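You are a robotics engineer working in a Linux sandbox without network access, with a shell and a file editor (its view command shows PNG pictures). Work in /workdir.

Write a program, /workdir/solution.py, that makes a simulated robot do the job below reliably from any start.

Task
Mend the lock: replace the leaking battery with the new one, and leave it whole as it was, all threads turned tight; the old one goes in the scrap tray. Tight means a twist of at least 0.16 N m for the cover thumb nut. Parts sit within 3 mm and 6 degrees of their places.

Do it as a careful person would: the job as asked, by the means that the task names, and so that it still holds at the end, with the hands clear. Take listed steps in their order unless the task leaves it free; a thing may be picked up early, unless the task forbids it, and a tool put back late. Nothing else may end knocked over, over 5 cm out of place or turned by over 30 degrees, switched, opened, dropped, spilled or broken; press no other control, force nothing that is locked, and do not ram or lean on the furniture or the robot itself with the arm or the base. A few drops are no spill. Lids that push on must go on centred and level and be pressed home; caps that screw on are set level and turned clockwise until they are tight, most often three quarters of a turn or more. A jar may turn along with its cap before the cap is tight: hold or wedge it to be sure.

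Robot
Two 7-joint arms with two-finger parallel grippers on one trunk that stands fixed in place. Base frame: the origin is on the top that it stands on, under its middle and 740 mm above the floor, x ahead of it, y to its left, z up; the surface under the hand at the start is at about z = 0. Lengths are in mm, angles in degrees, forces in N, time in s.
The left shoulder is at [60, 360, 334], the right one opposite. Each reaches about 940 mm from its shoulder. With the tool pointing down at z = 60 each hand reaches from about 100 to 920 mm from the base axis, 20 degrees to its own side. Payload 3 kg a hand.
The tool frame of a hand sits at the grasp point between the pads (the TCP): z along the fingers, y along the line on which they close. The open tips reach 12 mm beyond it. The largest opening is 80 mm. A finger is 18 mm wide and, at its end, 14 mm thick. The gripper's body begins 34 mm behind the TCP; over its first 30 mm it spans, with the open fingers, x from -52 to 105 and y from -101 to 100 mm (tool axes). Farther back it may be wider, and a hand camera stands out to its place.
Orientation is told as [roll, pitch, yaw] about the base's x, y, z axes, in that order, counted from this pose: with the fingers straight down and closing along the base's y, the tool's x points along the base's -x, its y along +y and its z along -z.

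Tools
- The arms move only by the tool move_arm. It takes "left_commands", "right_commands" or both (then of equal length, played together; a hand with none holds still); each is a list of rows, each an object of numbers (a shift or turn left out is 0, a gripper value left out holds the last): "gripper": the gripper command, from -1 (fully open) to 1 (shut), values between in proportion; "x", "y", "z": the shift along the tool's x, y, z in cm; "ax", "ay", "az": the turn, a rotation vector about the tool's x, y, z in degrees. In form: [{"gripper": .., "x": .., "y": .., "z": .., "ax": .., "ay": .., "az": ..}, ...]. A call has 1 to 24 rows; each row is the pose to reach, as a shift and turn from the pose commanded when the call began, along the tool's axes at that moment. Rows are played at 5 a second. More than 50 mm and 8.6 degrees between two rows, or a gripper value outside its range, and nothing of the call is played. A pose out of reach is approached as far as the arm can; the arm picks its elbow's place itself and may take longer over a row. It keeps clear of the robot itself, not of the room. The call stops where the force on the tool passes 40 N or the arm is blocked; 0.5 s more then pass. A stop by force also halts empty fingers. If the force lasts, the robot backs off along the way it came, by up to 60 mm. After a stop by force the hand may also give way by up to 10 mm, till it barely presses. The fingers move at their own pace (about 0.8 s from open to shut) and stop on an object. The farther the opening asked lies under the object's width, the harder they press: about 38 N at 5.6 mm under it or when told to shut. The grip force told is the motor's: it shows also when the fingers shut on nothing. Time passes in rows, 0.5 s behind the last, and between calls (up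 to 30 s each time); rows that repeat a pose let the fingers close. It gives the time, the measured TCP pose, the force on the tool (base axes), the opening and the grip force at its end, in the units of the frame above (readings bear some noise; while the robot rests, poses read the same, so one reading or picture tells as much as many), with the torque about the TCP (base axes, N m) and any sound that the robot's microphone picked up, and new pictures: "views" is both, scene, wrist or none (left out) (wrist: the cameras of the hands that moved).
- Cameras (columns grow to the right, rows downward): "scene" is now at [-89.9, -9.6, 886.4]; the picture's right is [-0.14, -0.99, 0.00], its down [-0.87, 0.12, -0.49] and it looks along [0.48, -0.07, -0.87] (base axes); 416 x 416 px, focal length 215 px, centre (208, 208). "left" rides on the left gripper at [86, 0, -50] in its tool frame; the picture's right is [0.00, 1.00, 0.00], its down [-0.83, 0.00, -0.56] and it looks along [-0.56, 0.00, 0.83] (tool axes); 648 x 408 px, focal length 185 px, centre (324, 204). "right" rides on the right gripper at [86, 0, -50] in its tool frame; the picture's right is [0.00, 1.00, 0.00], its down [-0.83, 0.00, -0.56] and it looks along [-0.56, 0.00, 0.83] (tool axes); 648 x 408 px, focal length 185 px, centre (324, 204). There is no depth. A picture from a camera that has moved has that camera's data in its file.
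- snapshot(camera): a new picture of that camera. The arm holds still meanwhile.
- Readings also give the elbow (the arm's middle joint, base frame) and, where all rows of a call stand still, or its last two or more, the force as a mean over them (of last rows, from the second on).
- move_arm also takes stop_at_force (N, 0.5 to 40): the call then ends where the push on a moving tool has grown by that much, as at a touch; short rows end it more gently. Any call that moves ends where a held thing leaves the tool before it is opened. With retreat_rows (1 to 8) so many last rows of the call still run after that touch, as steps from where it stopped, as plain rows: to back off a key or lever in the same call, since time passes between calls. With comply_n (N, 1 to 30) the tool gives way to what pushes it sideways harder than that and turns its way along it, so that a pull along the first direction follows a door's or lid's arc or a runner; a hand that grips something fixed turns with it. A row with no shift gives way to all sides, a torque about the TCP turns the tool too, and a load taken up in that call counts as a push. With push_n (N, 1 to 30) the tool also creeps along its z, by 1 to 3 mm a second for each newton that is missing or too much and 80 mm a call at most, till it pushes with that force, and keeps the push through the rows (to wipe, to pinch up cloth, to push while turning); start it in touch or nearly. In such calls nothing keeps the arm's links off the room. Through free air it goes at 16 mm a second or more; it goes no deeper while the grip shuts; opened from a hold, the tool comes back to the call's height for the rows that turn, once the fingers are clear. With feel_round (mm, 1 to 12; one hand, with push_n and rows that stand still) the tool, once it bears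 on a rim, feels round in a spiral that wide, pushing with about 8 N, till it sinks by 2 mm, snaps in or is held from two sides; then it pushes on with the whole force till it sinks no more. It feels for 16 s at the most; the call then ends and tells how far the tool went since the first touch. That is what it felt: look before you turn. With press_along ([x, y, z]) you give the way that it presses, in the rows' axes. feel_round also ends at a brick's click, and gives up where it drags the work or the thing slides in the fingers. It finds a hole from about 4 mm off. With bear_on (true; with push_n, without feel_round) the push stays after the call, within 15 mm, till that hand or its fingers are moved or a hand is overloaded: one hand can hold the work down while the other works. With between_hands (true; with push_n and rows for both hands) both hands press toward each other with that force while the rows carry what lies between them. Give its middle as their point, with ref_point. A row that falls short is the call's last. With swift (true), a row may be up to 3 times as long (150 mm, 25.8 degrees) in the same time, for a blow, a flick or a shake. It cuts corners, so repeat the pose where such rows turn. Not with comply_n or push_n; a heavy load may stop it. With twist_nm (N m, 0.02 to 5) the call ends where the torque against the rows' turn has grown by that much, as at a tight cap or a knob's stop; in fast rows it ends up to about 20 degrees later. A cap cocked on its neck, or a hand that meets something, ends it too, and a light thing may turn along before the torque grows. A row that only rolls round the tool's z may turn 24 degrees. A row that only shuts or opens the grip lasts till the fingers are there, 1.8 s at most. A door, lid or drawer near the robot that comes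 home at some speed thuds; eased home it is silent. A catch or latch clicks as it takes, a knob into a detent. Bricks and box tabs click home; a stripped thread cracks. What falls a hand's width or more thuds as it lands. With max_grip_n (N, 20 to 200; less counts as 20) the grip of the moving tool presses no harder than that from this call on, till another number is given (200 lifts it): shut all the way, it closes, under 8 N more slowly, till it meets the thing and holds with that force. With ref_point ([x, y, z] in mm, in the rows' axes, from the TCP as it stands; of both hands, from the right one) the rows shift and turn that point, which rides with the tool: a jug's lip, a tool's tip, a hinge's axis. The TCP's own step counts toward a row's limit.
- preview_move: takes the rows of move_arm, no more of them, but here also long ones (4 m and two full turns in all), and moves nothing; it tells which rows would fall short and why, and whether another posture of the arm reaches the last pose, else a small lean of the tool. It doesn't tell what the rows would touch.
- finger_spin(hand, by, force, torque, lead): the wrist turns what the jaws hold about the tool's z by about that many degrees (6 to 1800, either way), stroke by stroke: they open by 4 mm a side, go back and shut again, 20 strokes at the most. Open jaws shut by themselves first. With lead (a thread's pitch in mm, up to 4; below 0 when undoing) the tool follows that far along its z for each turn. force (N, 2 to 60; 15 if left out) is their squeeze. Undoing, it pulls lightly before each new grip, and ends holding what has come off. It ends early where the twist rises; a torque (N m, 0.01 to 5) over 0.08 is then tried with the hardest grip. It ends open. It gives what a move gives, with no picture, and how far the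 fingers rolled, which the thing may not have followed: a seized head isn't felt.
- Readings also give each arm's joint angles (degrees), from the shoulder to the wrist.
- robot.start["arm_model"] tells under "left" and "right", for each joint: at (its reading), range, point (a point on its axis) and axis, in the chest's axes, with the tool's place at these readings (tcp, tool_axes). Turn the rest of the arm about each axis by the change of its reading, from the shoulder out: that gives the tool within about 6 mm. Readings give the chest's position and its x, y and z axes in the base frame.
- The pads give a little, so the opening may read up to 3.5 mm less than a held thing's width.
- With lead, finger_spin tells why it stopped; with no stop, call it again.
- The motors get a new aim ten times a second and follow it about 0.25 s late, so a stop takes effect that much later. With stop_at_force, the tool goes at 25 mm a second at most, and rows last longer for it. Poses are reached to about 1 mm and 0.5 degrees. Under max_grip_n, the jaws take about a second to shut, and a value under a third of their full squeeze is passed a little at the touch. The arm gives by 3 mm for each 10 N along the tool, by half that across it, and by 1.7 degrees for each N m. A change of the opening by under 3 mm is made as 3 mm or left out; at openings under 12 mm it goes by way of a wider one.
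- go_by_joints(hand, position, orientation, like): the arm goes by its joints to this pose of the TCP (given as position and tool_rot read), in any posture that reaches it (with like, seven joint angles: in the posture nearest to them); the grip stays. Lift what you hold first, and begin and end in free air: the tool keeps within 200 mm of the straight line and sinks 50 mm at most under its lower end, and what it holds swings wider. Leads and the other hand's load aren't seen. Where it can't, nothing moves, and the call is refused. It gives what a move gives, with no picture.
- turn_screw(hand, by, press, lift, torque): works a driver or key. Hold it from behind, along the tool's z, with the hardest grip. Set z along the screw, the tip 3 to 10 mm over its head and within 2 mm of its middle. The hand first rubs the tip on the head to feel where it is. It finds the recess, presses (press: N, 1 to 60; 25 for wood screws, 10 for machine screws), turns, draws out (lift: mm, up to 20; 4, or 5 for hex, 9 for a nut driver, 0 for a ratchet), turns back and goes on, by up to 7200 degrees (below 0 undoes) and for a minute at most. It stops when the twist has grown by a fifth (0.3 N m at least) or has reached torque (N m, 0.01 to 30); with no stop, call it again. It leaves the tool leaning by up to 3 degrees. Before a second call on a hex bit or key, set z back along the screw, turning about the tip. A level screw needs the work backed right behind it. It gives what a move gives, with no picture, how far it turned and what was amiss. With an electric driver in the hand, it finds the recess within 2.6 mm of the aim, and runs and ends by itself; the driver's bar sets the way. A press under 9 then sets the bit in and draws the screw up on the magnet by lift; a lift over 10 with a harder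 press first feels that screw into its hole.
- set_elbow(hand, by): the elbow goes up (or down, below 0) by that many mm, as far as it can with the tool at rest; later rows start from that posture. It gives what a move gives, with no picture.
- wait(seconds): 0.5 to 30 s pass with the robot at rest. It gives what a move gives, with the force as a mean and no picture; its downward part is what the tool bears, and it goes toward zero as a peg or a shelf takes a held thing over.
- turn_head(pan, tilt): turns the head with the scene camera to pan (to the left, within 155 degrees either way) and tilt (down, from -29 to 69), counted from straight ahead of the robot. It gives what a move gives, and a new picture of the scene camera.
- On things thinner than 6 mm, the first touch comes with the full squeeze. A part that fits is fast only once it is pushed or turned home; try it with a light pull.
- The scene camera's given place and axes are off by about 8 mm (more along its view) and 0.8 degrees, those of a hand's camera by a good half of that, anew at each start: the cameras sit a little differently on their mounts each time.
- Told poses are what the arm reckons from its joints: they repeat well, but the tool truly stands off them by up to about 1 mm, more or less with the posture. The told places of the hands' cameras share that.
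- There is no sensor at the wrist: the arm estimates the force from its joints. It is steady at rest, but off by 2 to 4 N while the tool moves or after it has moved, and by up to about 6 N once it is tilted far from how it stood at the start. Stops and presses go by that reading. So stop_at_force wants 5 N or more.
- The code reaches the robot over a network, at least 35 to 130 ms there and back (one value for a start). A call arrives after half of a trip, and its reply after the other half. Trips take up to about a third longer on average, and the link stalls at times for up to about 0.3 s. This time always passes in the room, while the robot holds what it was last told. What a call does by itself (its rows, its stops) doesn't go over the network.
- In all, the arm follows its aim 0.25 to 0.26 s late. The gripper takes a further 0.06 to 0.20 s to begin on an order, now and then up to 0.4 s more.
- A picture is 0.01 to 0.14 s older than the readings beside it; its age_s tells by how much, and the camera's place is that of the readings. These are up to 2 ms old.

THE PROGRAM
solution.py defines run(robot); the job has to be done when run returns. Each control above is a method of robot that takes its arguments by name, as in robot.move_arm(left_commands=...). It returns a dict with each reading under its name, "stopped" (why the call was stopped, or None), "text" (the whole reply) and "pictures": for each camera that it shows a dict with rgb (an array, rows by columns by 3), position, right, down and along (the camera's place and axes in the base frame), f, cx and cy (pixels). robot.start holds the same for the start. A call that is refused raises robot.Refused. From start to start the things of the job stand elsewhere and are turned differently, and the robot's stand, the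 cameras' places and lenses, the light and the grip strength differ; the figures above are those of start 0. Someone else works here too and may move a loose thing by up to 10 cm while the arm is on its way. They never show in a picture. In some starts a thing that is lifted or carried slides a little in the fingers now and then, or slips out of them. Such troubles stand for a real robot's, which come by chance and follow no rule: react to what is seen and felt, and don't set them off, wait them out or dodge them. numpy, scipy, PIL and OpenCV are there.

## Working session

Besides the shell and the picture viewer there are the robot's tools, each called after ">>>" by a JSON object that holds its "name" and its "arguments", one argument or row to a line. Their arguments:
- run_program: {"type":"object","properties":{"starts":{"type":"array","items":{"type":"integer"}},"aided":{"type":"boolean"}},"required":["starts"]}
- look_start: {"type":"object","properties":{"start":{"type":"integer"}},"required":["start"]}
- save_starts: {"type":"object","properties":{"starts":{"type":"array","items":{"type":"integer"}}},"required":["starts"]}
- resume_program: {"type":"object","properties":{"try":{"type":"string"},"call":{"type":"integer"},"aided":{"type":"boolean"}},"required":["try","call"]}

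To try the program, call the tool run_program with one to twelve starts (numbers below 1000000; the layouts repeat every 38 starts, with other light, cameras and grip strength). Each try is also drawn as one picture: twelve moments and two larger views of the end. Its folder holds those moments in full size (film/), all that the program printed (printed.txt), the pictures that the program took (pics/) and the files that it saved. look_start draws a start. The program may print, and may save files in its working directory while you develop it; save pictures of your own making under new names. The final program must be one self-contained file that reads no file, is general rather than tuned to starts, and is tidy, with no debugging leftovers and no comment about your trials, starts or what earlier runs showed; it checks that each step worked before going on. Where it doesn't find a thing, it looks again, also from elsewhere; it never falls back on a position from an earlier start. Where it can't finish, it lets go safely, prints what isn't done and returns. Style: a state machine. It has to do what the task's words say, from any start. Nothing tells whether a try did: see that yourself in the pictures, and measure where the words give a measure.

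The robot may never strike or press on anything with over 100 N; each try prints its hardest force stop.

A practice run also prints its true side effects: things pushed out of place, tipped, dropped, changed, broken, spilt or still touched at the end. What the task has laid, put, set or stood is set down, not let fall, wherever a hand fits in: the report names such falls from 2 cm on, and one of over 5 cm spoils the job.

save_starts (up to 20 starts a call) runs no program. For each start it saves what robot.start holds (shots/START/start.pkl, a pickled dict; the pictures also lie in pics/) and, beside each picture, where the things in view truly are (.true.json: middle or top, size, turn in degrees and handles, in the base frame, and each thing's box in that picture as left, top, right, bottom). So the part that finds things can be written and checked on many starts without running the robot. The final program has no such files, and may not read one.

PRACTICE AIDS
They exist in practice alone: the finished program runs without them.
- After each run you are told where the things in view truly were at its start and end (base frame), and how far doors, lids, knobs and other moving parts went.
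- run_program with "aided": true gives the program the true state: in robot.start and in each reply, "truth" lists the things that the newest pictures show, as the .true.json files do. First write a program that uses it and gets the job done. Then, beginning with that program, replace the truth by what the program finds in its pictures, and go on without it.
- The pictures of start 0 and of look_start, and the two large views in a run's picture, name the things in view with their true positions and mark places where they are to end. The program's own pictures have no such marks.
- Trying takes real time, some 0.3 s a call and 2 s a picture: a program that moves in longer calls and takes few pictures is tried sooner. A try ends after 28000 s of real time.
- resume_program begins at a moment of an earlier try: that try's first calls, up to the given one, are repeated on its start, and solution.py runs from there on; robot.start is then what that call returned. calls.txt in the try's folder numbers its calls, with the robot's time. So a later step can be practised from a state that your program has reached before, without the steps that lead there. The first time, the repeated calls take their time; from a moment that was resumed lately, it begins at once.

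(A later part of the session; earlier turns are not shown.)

```bash
cd /workdir && cat src/d_arm.py src/e_room.py
```

```text
# ---------------------------------------------------------------- moving

def eased(length, speed):
    """The shares of a way that are done after each row, with a gentle start and stop."""
    for count in itertools.count(1):
        rising = 14.0 * (np.arange(count) + 0.6)
        steps = np.minimum(speed, np.minimum(rising, rising[::-1]))
        if steps.sum() >= length:
            return np.cumsum(steps) / steps.sum()


class Arm:
    """One arm and its camera. aim is the pose that it is commanded to, pose the measured one."""
    SPAN = (250.0, 695.0)       # from the shoulder to the wrist, with the elbow well inside its range
    HOVER = 70.0                # how far over a part the hand stops to look
    WRIST = (-157.0, 68.0)      # the last joint's range, well inside its ends
    PARKED = ((500, 420, 420), [50, -28, -48, 124, -20, 78, 8])
    READY = ((480, 300, 330), [5, -10, 0, 138, 0, 53, 0])
    GIVE = 0.36                 # along the tool, in mm for each N

    def __init__(self, robot, side):
        self.robot, self.side = robot, side
        self.sign = 1.0 if side == "left" else -1.0
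        self.shoulder = np.array([60.0, 360.0 * self.sign, 334.0])
        self.mount, self.heard = None, ""
        self.read(robot.start)
        self.aim = self.pose

    def read(self, reply):
        self.opening, self.joints = reply[self.side + "_opening"], reply[self.side + "_joint angles"]
        self.pose = self.wound(np.r_[reply[self.side + "_position"], reply[self.side + "_tool_rot"]], self.joints[6])
        self.heard += " ".join(re.findall("heard:.*", reply["text"]))
        return reply

    def polar(self, position):
        x, y = position[..., 0] - self.shoulder[0], position[..., 1] - self.shoulder[1]
        return np.hypot(x, y), np.degrees(np.arctan2(y, x))

    def wrist(self, pose):
        """About where the last joint stands at a pose."""
        return self.sign * (pose[..., 5] - self.polar(pose)[1])

    def strain(self, pose):
        return abs(self.wrist(pose) - sum(self.WRIST) / 2)

    def stretch(self, tool, shifts=np.zeros(3)):
        """For a tool frame, at each of many shifts: 0 well within reach, 300 at about its near or far end."""
        axis, spans = tool[:3, 2], []
        for length in (207, 207 + self.HOVER):
            top = shifts + tool[:3, 3] - length * axis - self.shoulder
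            outward = (top * [1, 1, 0]) @ (np.eye(3) - np.outer(axis, axis))
            spans.append(np.linalg.norm(top - 88 * outward / np.linalg.norm(outward, axis=-1, keepdims=True), axis=-1))
        return np.maximum(10 * (self.SPAN[0] - np.minimum(*spans)), 15 * (np.maximum(*spans) - self.SPAN[1])).clip(0)

    def effort(self, tool, shifts):
        """Like stretch, but with the end of the last joint's range too."""
        azimuth = self.polar(shifts + tool[:3, 3])[1]
        strain = np.abs(wrap(self.sign * (tool_pose(tool)[5] - azimuth) - np.mean(self.WRIST)))
        return np.maximum(self.stretch(tool, shifts), 6 * (strain - 95))

    def wound(self, pose, wrist=sum(WRIST) / 2):
        """The same pose, with the yaw that brings the last joint nearest to an angle."""
        return shifted(pose, yaw=self.sign * 360.0 * np.round((wrist - self.wrist(pose)) / 360.0))

    def pose_at(self, tool):
        return self.wound(tool_pose(tool))

    def sweep(self, goal, count, bulge=0.0):
        """Poses from the aim to a goal, round the shoulder."""
        shares = np.linspace(0, 1, count)
        poses = self.aim + np.outer(shares, goal - self.aim)
        radius, azimuth = (first + shares * (last - first) for first, last in zip(*map(self.polar, (self.aim, goal))))
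        radius, azimuth = radius + bulge * np.sin(np.pi * shares), np.radians(azimuth)
        poses[:, :2] = self.shoulder[:2] + radius[:, None] * np.c_[np.cos(azimuth), np.sin(azimuth)]
        return poses

    def rows(self, poses):
        here, rows = inverse(tool_frame(self.aim)), []
        for pose in poses:
            step = here @ tool_frame(pose)
            spin, expected = Rotation.from_matrix(step[:3, :3]).as_rotvec(degrees=True), self.aim[5] - pose[5]
            if abs(expected) > 150 and spin[2] * expected < 0:
                spin *= 1 - 360.0 / np.linalg.norm(spin)
            rows.append(dict(zip(("x", "y", "z", "ax", "ay", "az"), map(float, np.r_[step[:3, 3] / 10, spin]))))
        return rows

    def misses(self, poses):
        """The indices of those poses, taken in turn, that are out of reach."""
        text = self.robot.preview_move(**{self.side + "_commands": self.rows(poses)})["text"]
        return [int(row) - 1 for rows in re.findall(r"fall short: row ([\d, ]+)", text)
                for row in re.findall(r"\d+", rows)]

    def reaches(self, pose, hover=HOVER):
        """Tells whether the arm can come down to a pose from that far behind it."""
        above = backed(pose, hover)
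        way = self.sweep(above, 7)[1:]
        way[:, 2] = max(250.0, above[2])
        return max(self.misses([*way, above, pose]), default=0) < len(way)

    def play(self, poses, openings=(), **options):
        """Plays a row for each pose; returns why the call ended early, or None."""
        rows, start = self.rows(poses), self.aim
        for index, opening in dict(openings).items():
            rows[index]["gripper"] = float(np.clip(1 - opening / 40, -1, 1))
        reply = self.read(self.robot.move_arm(**{self.side + "_commands": rows}, **options))
        ended = reply["stopped"] or ("out of reach" if "out of reach" in reply["text"] else None)
        way = poses[-1] - start
        if "on the row's line" in reply["text"] and np.linalg.norm(way[:3]) > 0.5:
            self.aim = start + way * np.dot(self.pose[:3] - start[:3], way[:3]) / np.dot(way[:3], way[:3])
        else:
            self.aim = self.pose if ended else poses[-1]
        if "left the tool" in reply["text"]:
            raise Trouble("it slipped out of the fingers")
        return ended

    def follow(self, path, speed, opening=None, **options):
        """Moves through the poses of a path, by speed mm a row at most; returns why it ended early, or None."""
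        path = np.vstack([self.aim, path])
        legs = np.diff(path, axis=0)
        lengths = np.maximum(np.linalg.norm(legs[:, :3], axis=1), np.linalg.norm(legs[:, 3:], axis=1) * speed / 7.8)
        marks = np.r_[0, np.cumsum(lengths + 1e-6)]
        calls = int(np.ceil(len(eased(marks[-1], speed)) / 21))
        for call in range(calls):
            stations = (call + eased(marks[-1] / calls, speed)) * marks[-1] / calls
            poses = np.array([np.interp(stations, marks, column) for column in path.T]).T
            ended = self.play(poses, {} if opening is None else {0: opening}, **options)
            if ended:
                return ended
        return None

    def strays(self):
        off = np.abs(self.pose - self.aim)
        return off[:3].max() > 1.2 or off[3:].max() > 0.7

    def go(self, *path, speed=40.0, opening=None):
        """Moves through free air and comes to rest at the path's end."""
        ended = self.follow(path, speed, opening)
        if not ended and self.strays():
            self.wait()
        if (self.strays() or ended == "out of reach") and np.abs(self.pose - path[-1]).max() < 25:
            self.aim = self.pose
            ended = self.follow(path[-1], 15.0)
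        if ended:
            raise Trouble(f"the {self.side} arm stopped: {ended}")

    def touch(self, goal, slack=0.0, force=8.0):
        """Moves slowly toward a goal; tells whether it met something. Farther than slack from it, it makes sure."""
        for _ in range(3):
            before = self.pose
            ended = self.follow(goal, 4.0, stop_at_force=force)
            if ended == "out of reach":
                raise Trouble(f"the {self.side} arm stopped: {ended}")
            if not ended or abs(self.pose[2] - goal[2]) < slack or abs(self.pose[2] - before[2]) < 1:
                break
        return bool(ended)

    def feel(self, width):
        """Presses lightly and feels round until what it holds sinks in."""
        self.play([self.aim] * 3, push_n=10, feel_round=width)
        self.aim = self.pose

    def press(self, force):
        """Presses down on what it touches, and eases off again."""
        self.play([shifted(self.aim, -force * self.GIVE * share) for share in (0.3, 0.6, 0.8, 1, 1, 1, 1, 0.5, 0.05)])

    def grip(self, opening, **options):
        self.play([self.aim], {0: opening}, **options)

    def wait(self):
        self.read(self.robot.wait(seconds=0.5))

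    def posture(self, posture):
        (x, y, z), joints = posture
        self.read(self.robot.go_by_joints(hand=self.side, position=[x, y * self.sign, z], orientation=[0, 0, 0],
                                          like=joints))
        self.aim = self.pose

    def look(self):
        picture = self.robot.snapshot(camera=self.side)["pictures"][self.side]
        hand = Shape(*HAND[:2], *fingers(self.opening)), tool_frame(self.pose)
        return View(picture, np.eye(4) if self.mount is None else self.mount, [hand])

    def roll_range(self):
        """The lowest and the highest yaw to which the hand can roll where it is."""
        ends = []
        for wrist in self.WRIST:
            span = self.sign * (wrist - self.wrist(self.aim))
            yaws = np.linspace(0, span, min(int(abs(span) / 10) + 2, 24))
            missed = self.misses([shifted(self.aim, yaw=yaw) for yaw in yaws])
            ends.append(self.aim[5] + (yaws[max(missed[0] - 1, 0)] - 5 * np.sign(span) if missed else span))
        return min(ends), max(ends)

    def roll_rows(self, start, yaw):
        return [shifted(start, yaw=step) for step in
                np.linspace(0, yaw - start[5], int(abs(yaw - start[5]) / 23) + 2)[1:]]


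# ---------------------------------------------------------------- the room

class Room:
    """What is known of the things: it finds them in views, and plans on a map of their heights."""
    TABLE = ((60, 700), (-640, 480))
    PARKING = ((80, 640), (-450, 470))
    WALL = 670.0
    CORNER, CELL, CELLS = np.array([-150.0, -800.0]), 5.0, np.array([200, 300])

    def __init__(self):
        self.parts = make_parts()
        *self.outer, self.old, self.new = self.parts
        self.cover = next(part for part in self.outer if part.name == "cover")
        self.nuts = [part for part in self.outer if part.fastening == "thread"]
        self.lock = Thing("lock", Shape(*BLOCK.prisms, *WORKS.prisms), [(BLOCK, "wood"), (BLOCK_TOP, None)], 360)
        self.tray = Thing("scrap tray", TRAY, [(TRAY_OUTSIDE, "red")])
        self.leaflet = Thing("leaflet", LEAFLET, [(PAGE, "print")], 360)
        self.shunned = []           # (shape, frame) where nothing is to be laid
        self.pillars = self.heights([(PILLARS, np.eye(4))], 15)

    def next_move(self):
        """The part that is to be moved next, or None, and where it goes. The new battery is laid ready first."""
        if self.old.place != "tray":
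            part = next((part for part in (self.new, *self.outer) if part.place != "table"), self.old)
            return part, "tray" if part is self.old else "table"
        stack = [self.new, *self.outer[::-1]]
        return next((part for part in stack if not (part.place == "lock" and part.fast)), None), "lock"

    def pose(self, thing):
        if thing.place != "lock":
            return thing.pose
        return None if self.lock.pose is None else self.lock.pose @ thing.seat

    def solids(self, *without):
        things = [thing for thing in (self.lock, self.tray, self.leaflet, *self.parts) if thing not in without]
        return [(thing.shape, self.pose(thing)) for thing in things if self.pose(thing) is not None]

    # ---- finding things in views

    def seated_looks(self, parts):
        return [(part.looks[0][0].placed(part.seat[0, 3], part.seat[2, 3]), part.looks[0][1])
                for part in parts if part.place == "lock"]

    def looks(self, thing):
        """The outlines to which a thing is fitted. The lock adds its nuts."""
        return thing.looks + (self.seated_looks(self.nuts) if thing is self.lock else [])

    def marks(self, thing):
        """The patches by which a thing is known. The lock adds its outer parts or what they cover."""
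        looks = thing.looks
        if thing is self.lock:
            looks = looks + self.seated_looks(self.outer) + [(CIRCUIT, "green")] * (self.cover.place != "lock")
        return [Crust()] if thing is self.old else [Patch(shape, colour) for shape, colour in looks if colour]

    def rate(self, thing, views, pose):
        """How sure it is, from 0 to 1, that the views show a thing at a frame."""
        self.blind(views, thing)
        colouring = likeness(views, self.marks(thing), pose[None])[0]
        sheen = 0.3 * (thing.looks[0][1] == "black")
        return agreement(views, self.looks(thing), pose) * ramp(colouring, -sheen, 0.3)

    def blind(self, views, thing):
        """Lets all else that is known hide what lies behind it in the views."""
        without = [thing] + [nut for nut in self.nuts if thing is self.lock and nut.place == "lock"]
        blinds = self.solids(*without) + [(PILLARS, np.eye(4))]
        if thing is self.lock and thing.pose is not None:
            blinds.append((WORKS, thing.pose))
        for view in views:
            view.blinds = blinds

    def survey(self, view):
        """Takes the rough places of the things not yet seen from a picture of the whole table."""
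        for thing, rest, yaws, least in ((self.lock, np.eye(4), (-180, 180), 0.24),
                                         (self.leaflet, PAGE_REST, (-130, -50), 0.5),
                                         (self.tray, np.eye(4), (0, 180), 0.7), (self.new, flat(z=8), (0, 180), 0.5)):
            if thing.pose is None:
                self.blind([view], thing)
                hits = search([view], self.marks(thing), [rest], self.TABLE, yaws)
                if hits and hits[0][0] > least:
                    thing.pose = hits[0][1] @ inverse(rest)
                    self.shunned += [(BOARD, thing.pose)] * (thing is self.new)

    def candidates(self, thing, views, centre, radius):
        """The likely frames of a thing: its last one, a part's seat, and the best within a radius."""
        known, thing.pose, marks = thing.pose, None, self.marks(thing)
        self.blind(views, thing)
        thing.pose = known
        area = [(max(middle - radius, low), min(middle + radius, high))
                for middle, (low, high) in zip(centre, self.TABLE)]
        rests = [flat(z=z) for z in ((3, 22, 42, 72) if thing in self.parts else (0,))]
        poses = [pose for _, pose in search(views, marks, rests, area, (0, thing.period), 4)]
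        if thing in self.parts:
            hits = sorted((climb(views, marks, pose, (4, 4, 5, 7, 7, 4)) for pose in poses), key=lambda hit: -hit[0])
            poses = [self.lock.pose @ thing.seat] + [pose for _, pose in hits]
        twins = [self.pose(nut) for nut in self.nuts if thing in self.nuts and nut is not thing]
        return [pose for pose in [known] + poses
                if pose is not None and all(distance(pose, twin) > 15 for twin in twins)]

    def best(self, thing, known, fits):
        """Of (score, frame, ...) the best, or Nones. A thing has rather not moved, nor turned end for end."""
        def merit(found):
            return found[0] - (0 if known is None else
                               0.1 * (distance(found[1], known) > 6) + 0.1 * (angle(found[1], known) > 90))

        thing.pose, found = known, max(fits, key=merit, default=(0, None, None))
        return found[1:] if found[0] > 0.5 else (None, None)

    def calibrate(self, views, centre, radius):
        """Fits the lock and the camera's mount to views from all round it; returns both frames, or Nones."""
        lock, known, cameras, fits = self.lock, self.lock.pose, [view.camera for view in views], []
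        for lock.pose in self.candidates(lock, views, centre, radius)[:3 * (len(views) > 1)]:
            for view, camera in zip(views, cameras):
                view.camera = camera
            mount = np.eye(4)
            for rounds in (rounds_for(self.looks(lock), (20, 12, 6))[:3], rounds_for(self.looks(lock), (4, 3))):
                self.blind(views, lock)
                lock.pose, change = fit(views, rounds, lock.pose, (20, 20, 0, 0, 0, 5), mount_doubt=(8, 8, 8, 1, 1, 1))
                mount = mount @ change
            fits.append((self.rate(lock, views, lock.pose), lock.pose, mount))
        return self.best(lock, known, fits)

    def recognise(self, thing, views, centre, radius):
        """Looks for a thing within a radius, in any slight tilt; returns its frame, or None."""
        known, fits = thing.pose, []
        doubt = (10, 10, 15, 12, 12, 8) if thing in self.parts else (15, 15, 0, 0, 0, 8)
        for thing.pose in self.candidates(thing, views, centre, radius)[:7]:
            for reaches in ((12, 8), (4, 2)):
                self.blind(views, thing)
                thing.pose = refine(views, self.looks(thing), thing.pose, doubt, reaches)
            if thing not in self.parts or not self.buried(thing):
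                fits.append((self.rate(thing, views, thing.pose), thing.pose))
        return self.best(thing, known, fits)[0]

    def buried(self, part):
        """Tells whether a part's frame would put it into the table or into the lock's block."""
        ground = self.heights([(Shape(box(280, 90, 0, 36)), self.lock.pose)], 0)
        return self.depth(ground, apply(part.pose, part.shape.filling)) > 10

    def settle(self, thing, pose, views):
        """Enters a thing that was found at a frame: which way round it is and what it lies on."""
        if thing is self.new:
            ends = [sum(view.sample(view.saturation, apply(pose @ flat(yaw=yaw), LABEL)).mean() for view in views)
                    for yaw in (0, 180)]
            pose = pose @ flat(yaw=180 * int(np.argmin(ends)))
        elif thing.pose is not None:
            pose = pose @ flat(yaw=thing.period * round(wrap(heading(thing.pose) - heading(pose)) / thing.period))
        thing.pose, thing.place = pose, "loose"
        if thing not in self.parts or (abs(pose[2, 3]) < 3.5 and tilt(pose) < 6):
            thing.pose, thing.place = levelled(pose), "table"
        elif thing is self.old and np.all(np.abs(apply(inverse(self.tray.pose), pose[:3, 3])) < (35, 35, 12)):
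            thing.place = "tray"
        elif self.seated(thing, pose):
            thing.place = "lock"
        if thing in self.parts:
            thing.fast &= thing.place == "lock"

    def seated(self, part, pose):
        off = inverse(self.lock.pose @ part.seat) @ pose
        turned = 0 if part in self.nuts else abs(wrap(heading(off), part.period))
        return np.linalg.norm(off[:3, 3]) < 3 and max(turned, tilt(off)) < 5

    def refit(self, thing, view):
        doubt = 2 if thing is self.lock else 5
        self.blind([view], thing)
        pose = refine([view], self.looks(thing), self.pose(thing), (doubt, doubt, 0, 0, 0, doubt * (thing.period > 45)))
        return self.rate(thing, [view], pose), pose

    def follow_up(self, thing, view):
        """Makes the frames of a thing and of what it is in more exact from a close view, or finds them astray."""
        base = {"lock": self.lock, "tray": self.tray}.get(thing.place)
        for each in (base, thing)[base is None:]:
            score, pose = self.refit(each, view)
            if each is self.lock and sum(view.outline(shape, pose)[0].sum() for shape, _ in self.looks(each)) < 50:
                continue
            if score < 0.4 or (each.place == "lock" and distance(pose, self.pose(each)) > 4):
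                thing.pose = self.pose(thing)
                thing.place = each.place = "astray"
                raise Trouble(f"the {each.name} is not where it should be")
            each.pose = pose

    # ---- planning

    def heights(self, solids, margin):
        grid = np.zeros(self.CELLS, np.float32)
        prisms = [apply(pose, corners) for shape, pose in solids for corners in shape.corners]
        for corners in sorted(prisms, key=lambda corners: corners[:, 2].max()):
            cells = np.rint((corners[:, :2] - self.CORNER) / self.CELL).astype(np.int32)
            cv2.fillConvexPoly(grid, cv2.convexHull(cells[:, ::-1].copy()), float(corners[:, 2].max()))
        size = 2 * round(margin / self.CELL) + 1
        return cv2.dilate(grid, cv2.getStructuringElement(cv2.MORPH_ELLIPSE, (size, size)))

    def height_at(self, grid, points):
        cells = np.clip(np.rint((points[..., :2] - self.CORNER) / self.CELL), 0, self.CELLS - 1).astype(int)
        return grid[cells[..., 0], cells[..., 1]]

    def depth(self, grid, points):
        """How deep the points of a body lie under the map at the most."""
        return (self.height_at(grid, points) - points[..., 2]).max(-1)

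    def cleared(self, pose):
        """The pose, raised as far as the open hand needs."""
        points = apply(tool_frame(pose), hand_points(80))
        return shifted(pose, max(self.depth(self.heights(self.solids(), 20), points) + 20, 0))

    def routes(self, arm, goal, opening, part, held, sag):
        """Paths to a goal, the best first. They pass over what is in the way; a part is carried low."""
        grid, paths = self.heights(self.solids(part), 15), []
        load = np.zeros((1, 3)) if part is None else apply(held, part.shape.filling) + [0, 0, sag]
        body, way = np.r_[load, hand_points(opening)], np.abs(goal - arm.aim)
        length = np.linalg.norm(way[:2])
        for bulge in (0, 50, -50, 100, -100, 160, -160)[:7 if length > 80 else 1]:
            path = arm.sweep(goal, int((length + abs(bulge) + 2 * way[3:].max()) / 10) + 2, bulge)
            points = np.array([apply(tool_frame(pose), body) for pose in path])
            needed = path[:, 2] + self.depth(grid, points) + 15
            needed = np.maximum(needed, 0 if part else min(arm.aim[2], goal[2]))
            needed[[0, -1]] = np.maximum(needed[[0, -1]], [arm.aim[2], goal[2]])
            apart = np.abs(np.subtract.outer(*[np.arange(len(path))] * 2))
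            path[:, 2] = (needed - 15 * np.maximum(apart - 1, 0)).max(1)
            barred = self.height_at(self.pillars, points[:, :len(load)]).any() or points[..., 0].max() > self.WALL
            stretch = max(arm.stretch(tool_frame(pose)) for pose in path)
            paths.append((path[:, 2].mean() + 0.06 * abs(bulge) + stretch / 3 + 1000 * barred, np.vstack([path, goal])))
        return [path for _, path in sorted(paths, key=lambda pair: pair[0])]

    def spots(self, part, layer, taker):
        """Free places on the table where a part can be laid and picked up again, each by an (arm, grip); best first.

        Room is kept for the cover, as few places take it, and for the fingers beside it and the new battery.
        """
        start, solids, found = self.pose(part), self.solids(part) + self.shunned, []
        claims = [(self.new, self.new.pose)] if self.new.place == "table" else []
        if part is not self.cover and self.cover.place == "lock":
            claims += [(self.cover, spot) for spot in self.spots(self.cover, *[(taker[0], self.cover.grip)] * 2)[:1]]
        solids += [(Shape(*other.shape.prisms, box(30, other.opening + 60, 0, 40)), spot) for other, spot in claims]
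        pillars = self.heights([(PILLARS, np.eye(4))], 40)
        grids = {margin: np.maximum(self.heights(solids, margin), pillars) for margin in (5, 10, 20, 35)}
        spots = lattice(*(np.arange(*span, 15) for span in self.PARKING), [0])
        spots = spots[self.height_at(grids[5], spots) == 0]
        body = np.vstack([part.shape.filling] + [apply(grip, hand_points(part.opening)) for _, grip in (layer, taker)])
        for yaw in np.arange(-180, 180, 20):
            turned = flat(yaw=heading(start) + yaw)
            effort = sum(arm.effort(turned @ grip, spots) for arm, grip in (layer, taker))
            places, effort = spots[effort < 250], effort[effort < 250]
            points = places[:, None] + apply(turned, body)
            own, room = points[:, :len(part.shape.filling), :2], np.zeros(len(places))
            free = ((own > np.min(self.PARKING, 1)) & (own < np.max(self.PARKING, 1))).all((1, 2))
            free &= (points[..., 0] < self.WALL).all(1)
            for margin, grid in grids.items():
                tops = self.height_at(grid, points[free])
                free[free] = ((tops == 0) | (tops < points[free][..., 2] - 4)).all(1)
                room += margin * free
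            aside = places[:, 1] * (layer[0].sign + taker[0].sign)
            costs = (np.linalg.norm(places - start[:3, 3], axis=1) - aside) / 4 + abs(yaw) / 2 + effort ** 2 / 100 - 5 * room
            found += [(costs[i], frame(places[i]) @ turned) for i in np.argsort(costs + 1e6 * (room == 0))[:3] if room[i]]
        return [spot for _, spot in sorted(found, key=lambda pair: pair[0])]
```

```bash
cd /workdir && cat src/f_job.py
```

```text
# ---------------------------------------------------------------- the job

class State(Enum):
    SURVEY = "park the arms and look over the table with the head"
    PLAN = "choose the next move and the arm for it"
    FIND = "look for a thing from all round"
    REACH = "go over the part and look at it"
    GRASP = "take hold of it"
    UNSCREW = "undo a nut"
    LIFT = "lift the part clear"
    LAY = "lay it on the table"
    DISCARD = "lay it in the scrap tray"
    SEAT = "put it in its place in the lock"
    FASTEN = "press it home or screw it tight"
    RELEASE = "let go and see that it is where it should be"
    RECOVER = "get clear after a trouble"
    GIVE_UP = "let go safely and say what is not done"
    DONE = "done"


@dataclass
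class Grip:
    cost: float
    tool: np.ndarray            # the tool's pose
    opening: float              # of the fingers on their way there
    held: np.ndarray            # the part's frame in the tool once they are shut
    square: bool                # held so, the part can go into its place


class Job:
    LOOKOUTS = ((330, -100), (420, 250), (380, -400))

    def __init__(self, robot):
        self.robot, self.room, self.counts = robot, Room(), Counter()
        self.arms = Arm(robot, "left"), Arm(robot, "right")
        self.arm = self.taker = None                    # the arm at work, and the one that ends the move
        self.part = self.target = self.sought = None
        self.grip = self.held = None                    # the tool's frame in the part, and the part's in the tool
        self.sight = 0.0                                # how well the part showed in the fingers before the lift
        self.sag = 0.0                                  # how far the part may hang lower than reckoned
        self.square = False                             # the part sits in the fingers as its place needs it

    def run(self):
        state = State.SURVEY
        while state is not State.DONE:
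            try:
                state = getattr(self, state.name.lower())()
            except (Trouble, self.robot.Refused) as trouble:
                print(f"{state.name} ({self.part.name if self.part else 'start'}): {trouble}")
                state = State.DONE if state is State.GIVE_UP else State.RECOVER
            except Stuck:
                state = State.GIVE_UP

    # ---- states

    def survey(self):
        for arm in self.arms:
            arm.follow(np.r_[arm.aim[:2], max(arm.aim[2], 380), arm.aim[3:]], 45.0, 80)
            arm.posture(arm.PARKED)
        room = self.room
        for pan, down in (self.robot.start["head pan, tilt"], (0, 60), (-30, 60), (30, 60)):
            room.survey(View(self.robot.turn_head(pan=pan, tilt=down)["pictures"]["scene"]))
            if all(thing.pose is not None for thing in (room.lock, room.leaflet, room.tray, room.new)):
                break
        return State.PLAN

    def plan(self):
        room = self.room
        self.part, self.target = room.next_move()
        if self.part is None:
            self.use(None)
            print("The lock is whole with its new battery, and the old one lies in the scrap tray.")
            return State.DONE
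        self.sought = next((thing for thing in (room.lock, room.tray, self.part) if thing.place == "astray"), None)
        if self.sought:
            left, right = self.arms
            self.use(left if left.polar(self.lookout()[0])[0] < 680 else right)
        else:
            self.taker = min(self.arms, key=self.cost_to_put)
            self.use(min(self.arms, key=self.cost_to_pick))
        if self.arm.mount is None:
            self.sought = room.lock
        return State.FIND if self.sought else State.REACH

    def find(self):
        thing, arm, room = self.sought, self.arm, self.room
        self.count(("searches", thing), 16)
        centre, height, radius = self.lookout()
        views, mount = self.look_round(centre, height), arm.mount
        if mount is None:
            pose, mount = room.calibrate(views, centre, radius)
        else:
            pose = room.recognise(thing, views, centre, radius)
        self.counts["misses", thing] = self.counts["misses", thing] + 1 if pose is None else 0
        if pose is not None and height < 200 and np.linalg.norm(pose[:2, 3] - centre) < 110:
            arm.mount = mount
            room.settle(thing, pose, views)
        elif pose is not None:
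            thing.pose = pose
        return State.PLAN

    def reach(self):
        self.count(("picks", self.part, self.target), 12)
        opening = self.choose_grip()
        self.travel(backed(self.arm.pose_at(self.room.pose(self.part) @ self.grip), Arm.HOVER), opening)
        self.room.follow_up(self.part, self.look())
        return State.GRASP

    def grasp(self):
        part, arm, pose = self.part, self.arm, self.room.pose(self.part)
        goal = arm.pose_at(pose @ self.grip)
        arm.go(backed(goal, 36), speed=25)
        arm.touch(goal, slack=3)
        short = arm.pose[2] - goal[2]
        if short < 5:
            arm.grip(0, max_grip_n=200)
        if short >= 5 or not -5 < arm.opening - part.width < (3 if self.square else 22):
            self.miss("the fingers did not get it")
        self.held = frame((0, 0, short)) @ self.held
        on_stud = part.fastening == "thread" and distance(pose, self.room.lock.pose @ part.seat) < THREAD_LENGTH + 3
        return State.UNSCREW if on_stud else State.LIFT

    def unscrew(self):
        arm = self.arm
        top = (self.part.seat @ self.part.grip)[2, 3] + THREAD_LENGTH
        for turns in (THREAD_TURNS + 0.8, 2, 2):
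            self.spin(360 * turns, top, arm.roll_range())
            start = arm.aim
            if not arm.touch(shifted(start, 10), force=6):
                return State.LIFT
            arm.follow(start, 5.0)
        raise Trouble("the nut does not come off")

    def lift(self):
        part, arm = self.part, self.arm
        rise = part.lead_in + 8 if part.place == "lock" and part.fastening != "thread" else 10
        self.sight, self.sag = 0.0, 0.1 * part.shape.high[:2].max()
        self.sight = self.follow_slide(self.look())
        if self.sight < 0.4 and self.counts["missed", part] < 2:
            self.miss("it is not between the fingers as it should be")
        part.place, part.fast = "hand", False
        arm.go(shifted(arm.aim, rise), speed=25)
        if self.target == "table" or not self.square or arm is not self.taker:
            return State.LAY
        return State.DISCARD if self.target == "tray" else State.SEAT

    def lay(self):
        part, layer = self.part, (self.arm, inverse(self.held))
        for taker in (self.taker, self.arm):
            grip = part.grip if self.suits(taker, part.grip) else flat(yaw=180) @ part.grip
            spots = self.room.spots(part, layer, (taker, grip))
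            if spots:
                break
            self.counts["put", part, taker] += 1
        self.set_down(self.approach(None, self.reachable(None, spots[:20]), 20 + self.sag), "table")
        part.pose = levelled(part.pose)
        return State.RELEASE

    def discard(self):
        spots = [flat(x, 0, TRAY_FLOOR, yaw + half_turn) for yaw in (0, 15, -15, 30, -30)
                 for x in ((0, 12, -12) if abs(yaw) == 30 else (0,)) for half_turn in (0, 180)]
        self.set_down(self.approach(self.room.tray, self.reachable(self.room.tray, spots), 40 + self.sag), "tray")
        return State.RELEASE

    def seat(self):
        part, arm, lock = self.part, self.arm, self.room.lock
        seats, height = [part.seat], part.lead_in + 12
        if part.fastening == "thread":
            seats = sorted((part.seat @ flat(z=THREAD_LENGTH, yaw=yaw) for yaw in range(0, 360, 45)),
                           key=lambda seat: arm.strain(arm.pose_at(lock.pose @ seat @ inverse(self.held))))
            height -= THREAD_LENGTH
        goal = self.approach(lock, self.reachable(lock, seats), height)
        if not self.square:
            return State.LAY
        arm.heard = ""
        arm.touch(shifted(goal, -5), slack=8)
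        for width in (3, 4, 5):
            if arm.pose[2] - goal[2] > 3:
                arm.feel(width)
        if abs(arm.pose[2] - goal[2]) > 3:
            raise Trouble("it does not go into its place")
        return State.FASTEN

    def fasten(self):
        part, arm = self.part, self.arm
        part.place = "lock"
        if part.fastening == "thread":
            self.tighten()
        elif part.fastening == "snap":
            for force in (25, 30, 34):
                if "snap" not in arm.heard:
                    arm.press(force)
            if "snap" not in arm.heard:
                raise Trouble("it does not snap in")
        part.fast = True
        return State.RELEASE

    def release(self):
        arm = self.arm
        arm.grip(min(arm.opening + (9 if self.part.place == "tray" else 14), 80))
        arm.go(backed(arm.aim, arm.HOVER), speed=25)
        self.room.follow_up(self.part, self.look())
        return State.PLAN

    def recover(self):
        self.count(("troubles", self.part, self.target), 8)
        part, arm = self.part, self.arm
        if arm is None:
            return State.SURVEY
        arm.wait()
        self.room.lock.place = "astray"
        if self.carries():
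            part.pose = tool_frame(arm.pose) @ self.held
            if arm.opening > 0.6 * part.width:
                return State.LAY
            part.place = "astray"
        arm.grip(min(max(arm.opening + 10, part.opening), 80))
        arm.go(backed(arm.aim, arm.HOVER), speed=25)
        return State.PLAN

    def give_up(self):
        room, arm = self.room, self.arm
        undone = [part.name for part in room.outer if part.place != "lock"]
        print("The job is not done. The old battery is " + ("" if room.old.place == "tray" else "not ") +
              "in the scrap tray, the new one is " + ("" if room.new.place == "lock" else "not ") +
              "in the lock. Not fitted or not fast: " + (", ".join(undone) or "nothing") + ".")
        if arm is not None:
            if self.carries():
                arm.touch(shifted(arm.aim, -arm.aim[2]))
                self.part.place = "astray"
            arm.grip(min(arm.opening + 14, 80))
            arm.go(backed(arm.aim, arm.HOVER), speed=25)
            self.use(None)
        return State.DONE

    # ---- choosing and moving the arms

    def count(self, key, limit):
        self.counts[key] += 1
        if self.counts[key] > limit:
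            raise Stuck()

    def miss(self, words):
        self.counts["missed", self.part] += 1
        self.part.pose, self.part.place = self.room.pose(self.part), "astray"
        raise Trouble(words)

    def carries(self):
        return self.part is not None and self.part.place == "hand"

    def cost_to_put(self, arm):
        """How unfit an arm is to bring the part to where it belongs; the left one is rather taken."""
        room, part = self.room, self.part
        place = room.tray.pose if self.target == "tray" else room.lock.pose @ part.seat
        return arm.stretch(place @ part.grip) + 220 * (arm.side == "right") + 500 * self.counts["put", part, arm]

    def cost_to_pick(self, arm):
        return self.grips(arm)[0].cost + 40 * (arm is not self.taker) + 150 * self.counts["pick", self.part, arm]

    def use(self, arm):
        """Parks the arm at work, if it is another one, and brings this one forward with its elbow upright."""
        if self.arm is not None and (arm is not self.arm or abs(arm.joints[2]) > 50):
            x, y, z = Arm.READY[0]
            self.travel(np.array([x, y * self.arm.sign, z, 0, 0, 0], float))
            self.arm.posture(Arm.READY if arm is self.arm else Arm.PARKED)
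        if arm is not self.arm:
            self.arm = arm
            if arm is not None:
                arm.posture(Arm.READY)

    def travel(self, goal, opening=None):
        arm, part = self.arm, self.part if self.carries() else None
        paths = self.room.routes(arm, goal, max(arm.opening, opening or 0), part, self.held, self.sag)
        path = next((path for path in paths[:-1] if not arm.misses(path[::len(path) // 22 + 1])), paths[0])
        arm.go(*path, speed=30 if part else 45, opening=opening)
        if part and arm.opening < 0.6 * part.width:
            raise Trouble("it slipped out of the fingers")

    # ---- looking

    def look(self):
        if self.carries():
            self.part.pose = tool_frame(self.arm.pose) @ self.held
        return self.arm.look()

    def lookout(self):
        """Where to look for the thing sought, from what height and how far round: farther after each miss."""
        thing, lookouts = self.sought, [(np.array(spot, float), 280, 320) for spot in self.LOOKOUTS]
        if thing.pose is not None:
            centre = thing.pose[:2, 3]
            lookouts = [(centre, 170 if thing is self.room.lock else 130, 150), (centre, 250, 320)] + lookouts
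        return lookouts[self.counts["misses", thing] % len(lookouts)]

    def look_round(self, centre, height):
        """Views of a place from three sides, heights and standpoints."""
        arm, views = self.arm, []
        stances = [(55, 0, -60), (-50, 45, 0), (-145, 10, 60)]
        for wrist, rise, aside in stances if arm.wrist(arm.aim) > -45 else stances[::-1]:
            y = np.clip(centre[1], -420, 400) + aside * arm.sign
            nearest = arm.shoulder[0] + np.sqrt(max(350 ** 2 - (y - arm.shoulder[1]) ** 2, 140 ** 2))
            for x in np.clip(centre[0], nearest, 500) + np.array([0, 50, 100]):
                pose = np.array([x, y, height + rise, 0, 0, 0], float)
                pose = self.room.cleared(shifted(pose, yaw=arm.polar(pose)[1] + arm.sign * wrist))
                if arm.reaches(pose, 0):
                    self.travel(pose, 80)
                    views.append(self.look())
                    break
        if not views:
            self.counts["misses", self.sought] += 1
            raise Trouble("the hand can't get there to look")
        return views

    def see_held(self, view):
        """How sure it is that the part is between the fingers, and how it has shifted and swung there.

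        Only a part that stands out far from the fingers shows a swing, or a shift along the tool's x.
        """
        part, tool, fits = self.part, tool_frame(self.arm.pose), []
        reach = apply(self.held, part.shape.filling)[:, 0]
        shifts, swings = reach.min() < -35, np.abs(reach).max() > 35
        self.room.blind([view], part)
        for drop, swing in ((0, 0), (4, 0), (0, 8), (0, -8))[:4 if swings else 2]:
            start = tool @ frame((0, 0, drop), turn(pitch=swing)) @ self.held
            pose = refine([view], part.looks, start, (4 * shifts, 1, 3, 1, 4 * swings, 1), (12, 6, 3), tool)
            change = inverse(tool) @ pose @ inverse(self.held)
            slide = np.r_[change[:3, 3], Rotation.from_matrix(change[:3, :3]).as_rotvec(degrees=True)]
            fits.append((self.room.rate(part, [view], pose), slide * [shifts, 0, 1, 0, swings, 0]))
        return max(fits, key=lambda pair: pair[0] - 0.01 * np.abs(pair[1]).max())

    def follow_slide(self, view):
        """Takes in how the part sits between the fingers now; returns how well it shows."""
        score, slide = self.see_held(view)
        if score < min(0.4, 0.6 * self.sight) or (score >= 0.4 and np.abs(slide).max() > 12):
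            self.sag, self.square = 0.6 * self.part.shape.high[:2].max(), False
        elif score >= 0.4:
            self.held = twist(slide * (np.abs(slide) > (1, 0, 1.5, 0, 2, 0))) @ self.held
            self.square &= np.abs(slide).max() < 4.5
        return score

    # ---- handling

    def suits(self, arm, grip):
        """Tells whether the wrist can turn the part, gripped so, the way that it has to end."""
        return (self.target == "tray" or self.part.fastening == "thread" or
                arm.strain(arm.pose_at(self.room.lock.pose @ self.part.seat @ grip)) < 140)

    def grips(self, arm):
        """The ways in which an arm may take the part; first the plain ones that are free and well in reach."""
        part, room, pose = self.part, self.room, self.room.pose(self.part)
        slants, own = itertools.product((0, 15, 30), (0, 20, -20, 35, -35), (1, 0)), [part]
        if part.place == "lock":
            slants, own = [(0, 0, 1)], [room.lock] + [other for other in room.parts if other.place == "lock"]
        grid, grips, nut = room.heights(room.solids(*own), 5), [], part.fastening == "thread"
        places = itertools.product((0, 30, -30) if part is room.cover else (0,), range(0, 360, 45 if nut else 180))
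        chance = np.random.default_rng(self.counts["picks", part, self.target])
        for (lean, skew, roll), (aside, yaw) in itertools.product(slants, places):
            plain = tool_pose(pose @ flat(aside, yaw=yaw) @ part.grip)
            tool = arm.wound(plain * [1, 1, 1, roll, 1, 1] + [0, 0, 0.11 * lean, 0, lean, skew])
            opening = min(part.opening + 0.6 * abs(skew) + 0.6 * abs(plain[3] - tool[3]), 80)
            grip = flat(aside, 0, 0.11 * lean, 0 if nut else yaw) @ part.grip @ frame(rotation=turn(pitch=lean))
            square = lean == skew == 0 and part.place != "loose" and self.suits(arm, grip)
            hand = hand_points(round(opening))
            clash = max(room.depth(grid, apply(tool_frame(tool), hand)), 0)
            from_pillar = np.linalg.norm(apply(room.lock.pose @ part.seat @ grip, hand)[:, :2], axis=1).min()
            cost = lean + abs(skew) * (1.5 + part.shape.high[0] / 50) + abs(plain[3] - tool[3]) + abs(aside) / 3
            cost += 5 * clash + 2 * max(55 - from_pillar, 0) + 8 * (yaw and not nut) + 30 * (not square)
            cost += (arm.stretch(tool_frame(tool)) / 35) ** 2 + 0.05 * arm.strain(tool) + 500 * (arm.strain(tool) > 150)
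            cost += 15 * self.counts["missed", part] * chance.random()
            grips.append(Grip(cost, tool, opening, inverse(grip), square))
        return sorted(grips, key=lambda grip: grip.cost)

    def choose_grip(self):
        """Chooses the best grip that the arm reaches; returns the opening for it."""
        part, arm, pose = self.part, self.arm, self.room.pose(self.part)
        for grip in self.grips(arm)[:15]:
            if grip.cost < 500 and arm.reaches(grip.tool):
                self.grip, self.held, self.square = inverse(pose) @ tool_frame(grip.tool), grip.held, grip.square
                return grip.opening
        self.counts["pick", part, arm] += 1
        self.room.shunned.append((part.shape, pose))
        raise Trouble(f"the {arm.side} arm can't reach it")

    def pose_for(self, base, spot):
        """The tool's pose that puts the part at a spot on a thing or, with no thing, on the table."""
        return self.arm.pose_at((spot if base is None else base.pose @ spot) @ inverse(self.held))

    def reachable(self, base, spots):
        for spot in spots:
            pose = self.pose_for(base, spot)
            if self.arm.strain(pose) < 150 and self.arm.reaches(pose):
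                return spot
        self.counts["put", self.part, self.arm] += 1
        raise Trouble(f"the {self.arm.side} arm can't reach a place for it")

    def approach(self, base, spot, height):
        """Carries the part over a spot, looks at both and lines them up; returns the tool's pose at the spot."""
        self.travel(shifted(self.pose_for(base, spot), height))
        view = self.look()
        if base is not None:
            self.room.follow_up(base, view)
        self.follow_slide(view)
        goal = self.pose_for(base, spot)
        self.arm.go(shifted(goal, height), speed=15)
        return goal

    def set_down(self, goal, place):
        part, arm = self.part, self.arm
        for force in (8, 18):
            if arm.pose[2] - goal[2] > 4:
                arm.touch(shifted(goal, -10), slack=13, force=force)
        if arm.pose[2] - goal[2] > 12 + self.sag / 2:
            self.room.shunned.append((part.shape, tool_frame(arm.pose) @ self.held))
            raise Trouble("something is in the way")
        part.pose, part.place = tool_frame(arm.pose) @ self.held, place
        for key in [("missed", part)] + [("pick", part, other) for other in self.arms]:
            del self.counts[key]

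    def regrip_rows(self, start, yaw):
        """Rows that open the fingers and roll them back to a yaw; the second one takes the opening."""
        return [start, start] + self.arm.roll_rows(start, yaw)

    def spin(self, degrees, height, span):
        """Turns a nut stroke by stroke within a span of yaws, following its thread to a height; ends holding it."""
        arm, (first, last) = self.arm, span[::int(np.sign(degrees))]
        arm.follow(arm.aim * [1, 1, 1, 0, 0, 1], 5.0)
        while abs(degrees) > 1:
            stroke = np.clip(last - arm.aim[5], -abs(degrees), abs(degrees))
            degrees -= stroke
            rows = [arm.aim] + arm.roll_rows(arm.aim, arm.aim[5] + stroke)
            rise = np.clip(height - arm.aim[2], -abs(stroke) / 360, abs(stroke) / 360)
            rows = [shifted(row, z) for row, z in zip(rows, np.linspace(0, rise, len(rows)))]
            openings = {0: 0}
            if abs(degrees) > 1:
                openings[len(rows) + 1] = self.part.width + 8
                rows += self.regrip_rows(rows[-1], first)
            ended = arm.play(rows, openings)
            if ended:
                raise Trouble(f"the turning stopped: {ended}")

    def tighten(self):
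        """Runs the nut down, then turns on until its corners have twice pushed the fingers apart.

        The fingers ride over the corners at about twice the twist that is asked, far short of harm to the thread.
        """
        arm, rises = self.arm, 0
        low, high = arm.roll_range()
        arm.grip(0, max_grip_n=30)
        self.spin(260 - 360 * THREAD_TURNS, (self.part.seat @ self.part.grip)[2, 3], (low, high))
        for _ in range(70):
            if arm.aim[5] - 15 < low:
                arm.play(self.regrip_rows(arm.aim, high), {1: self.part.width + 8})
                arm.grip(0)
            before = arm.opening
            arm.play([shifted(arm.aim, yaw=-15)])
            rises += arm.opening > before + 0.35
            if rises == 2:
                return
        raise Trouble("the nut does not get tight")


def run(robot):
    Job(robot).run()
```

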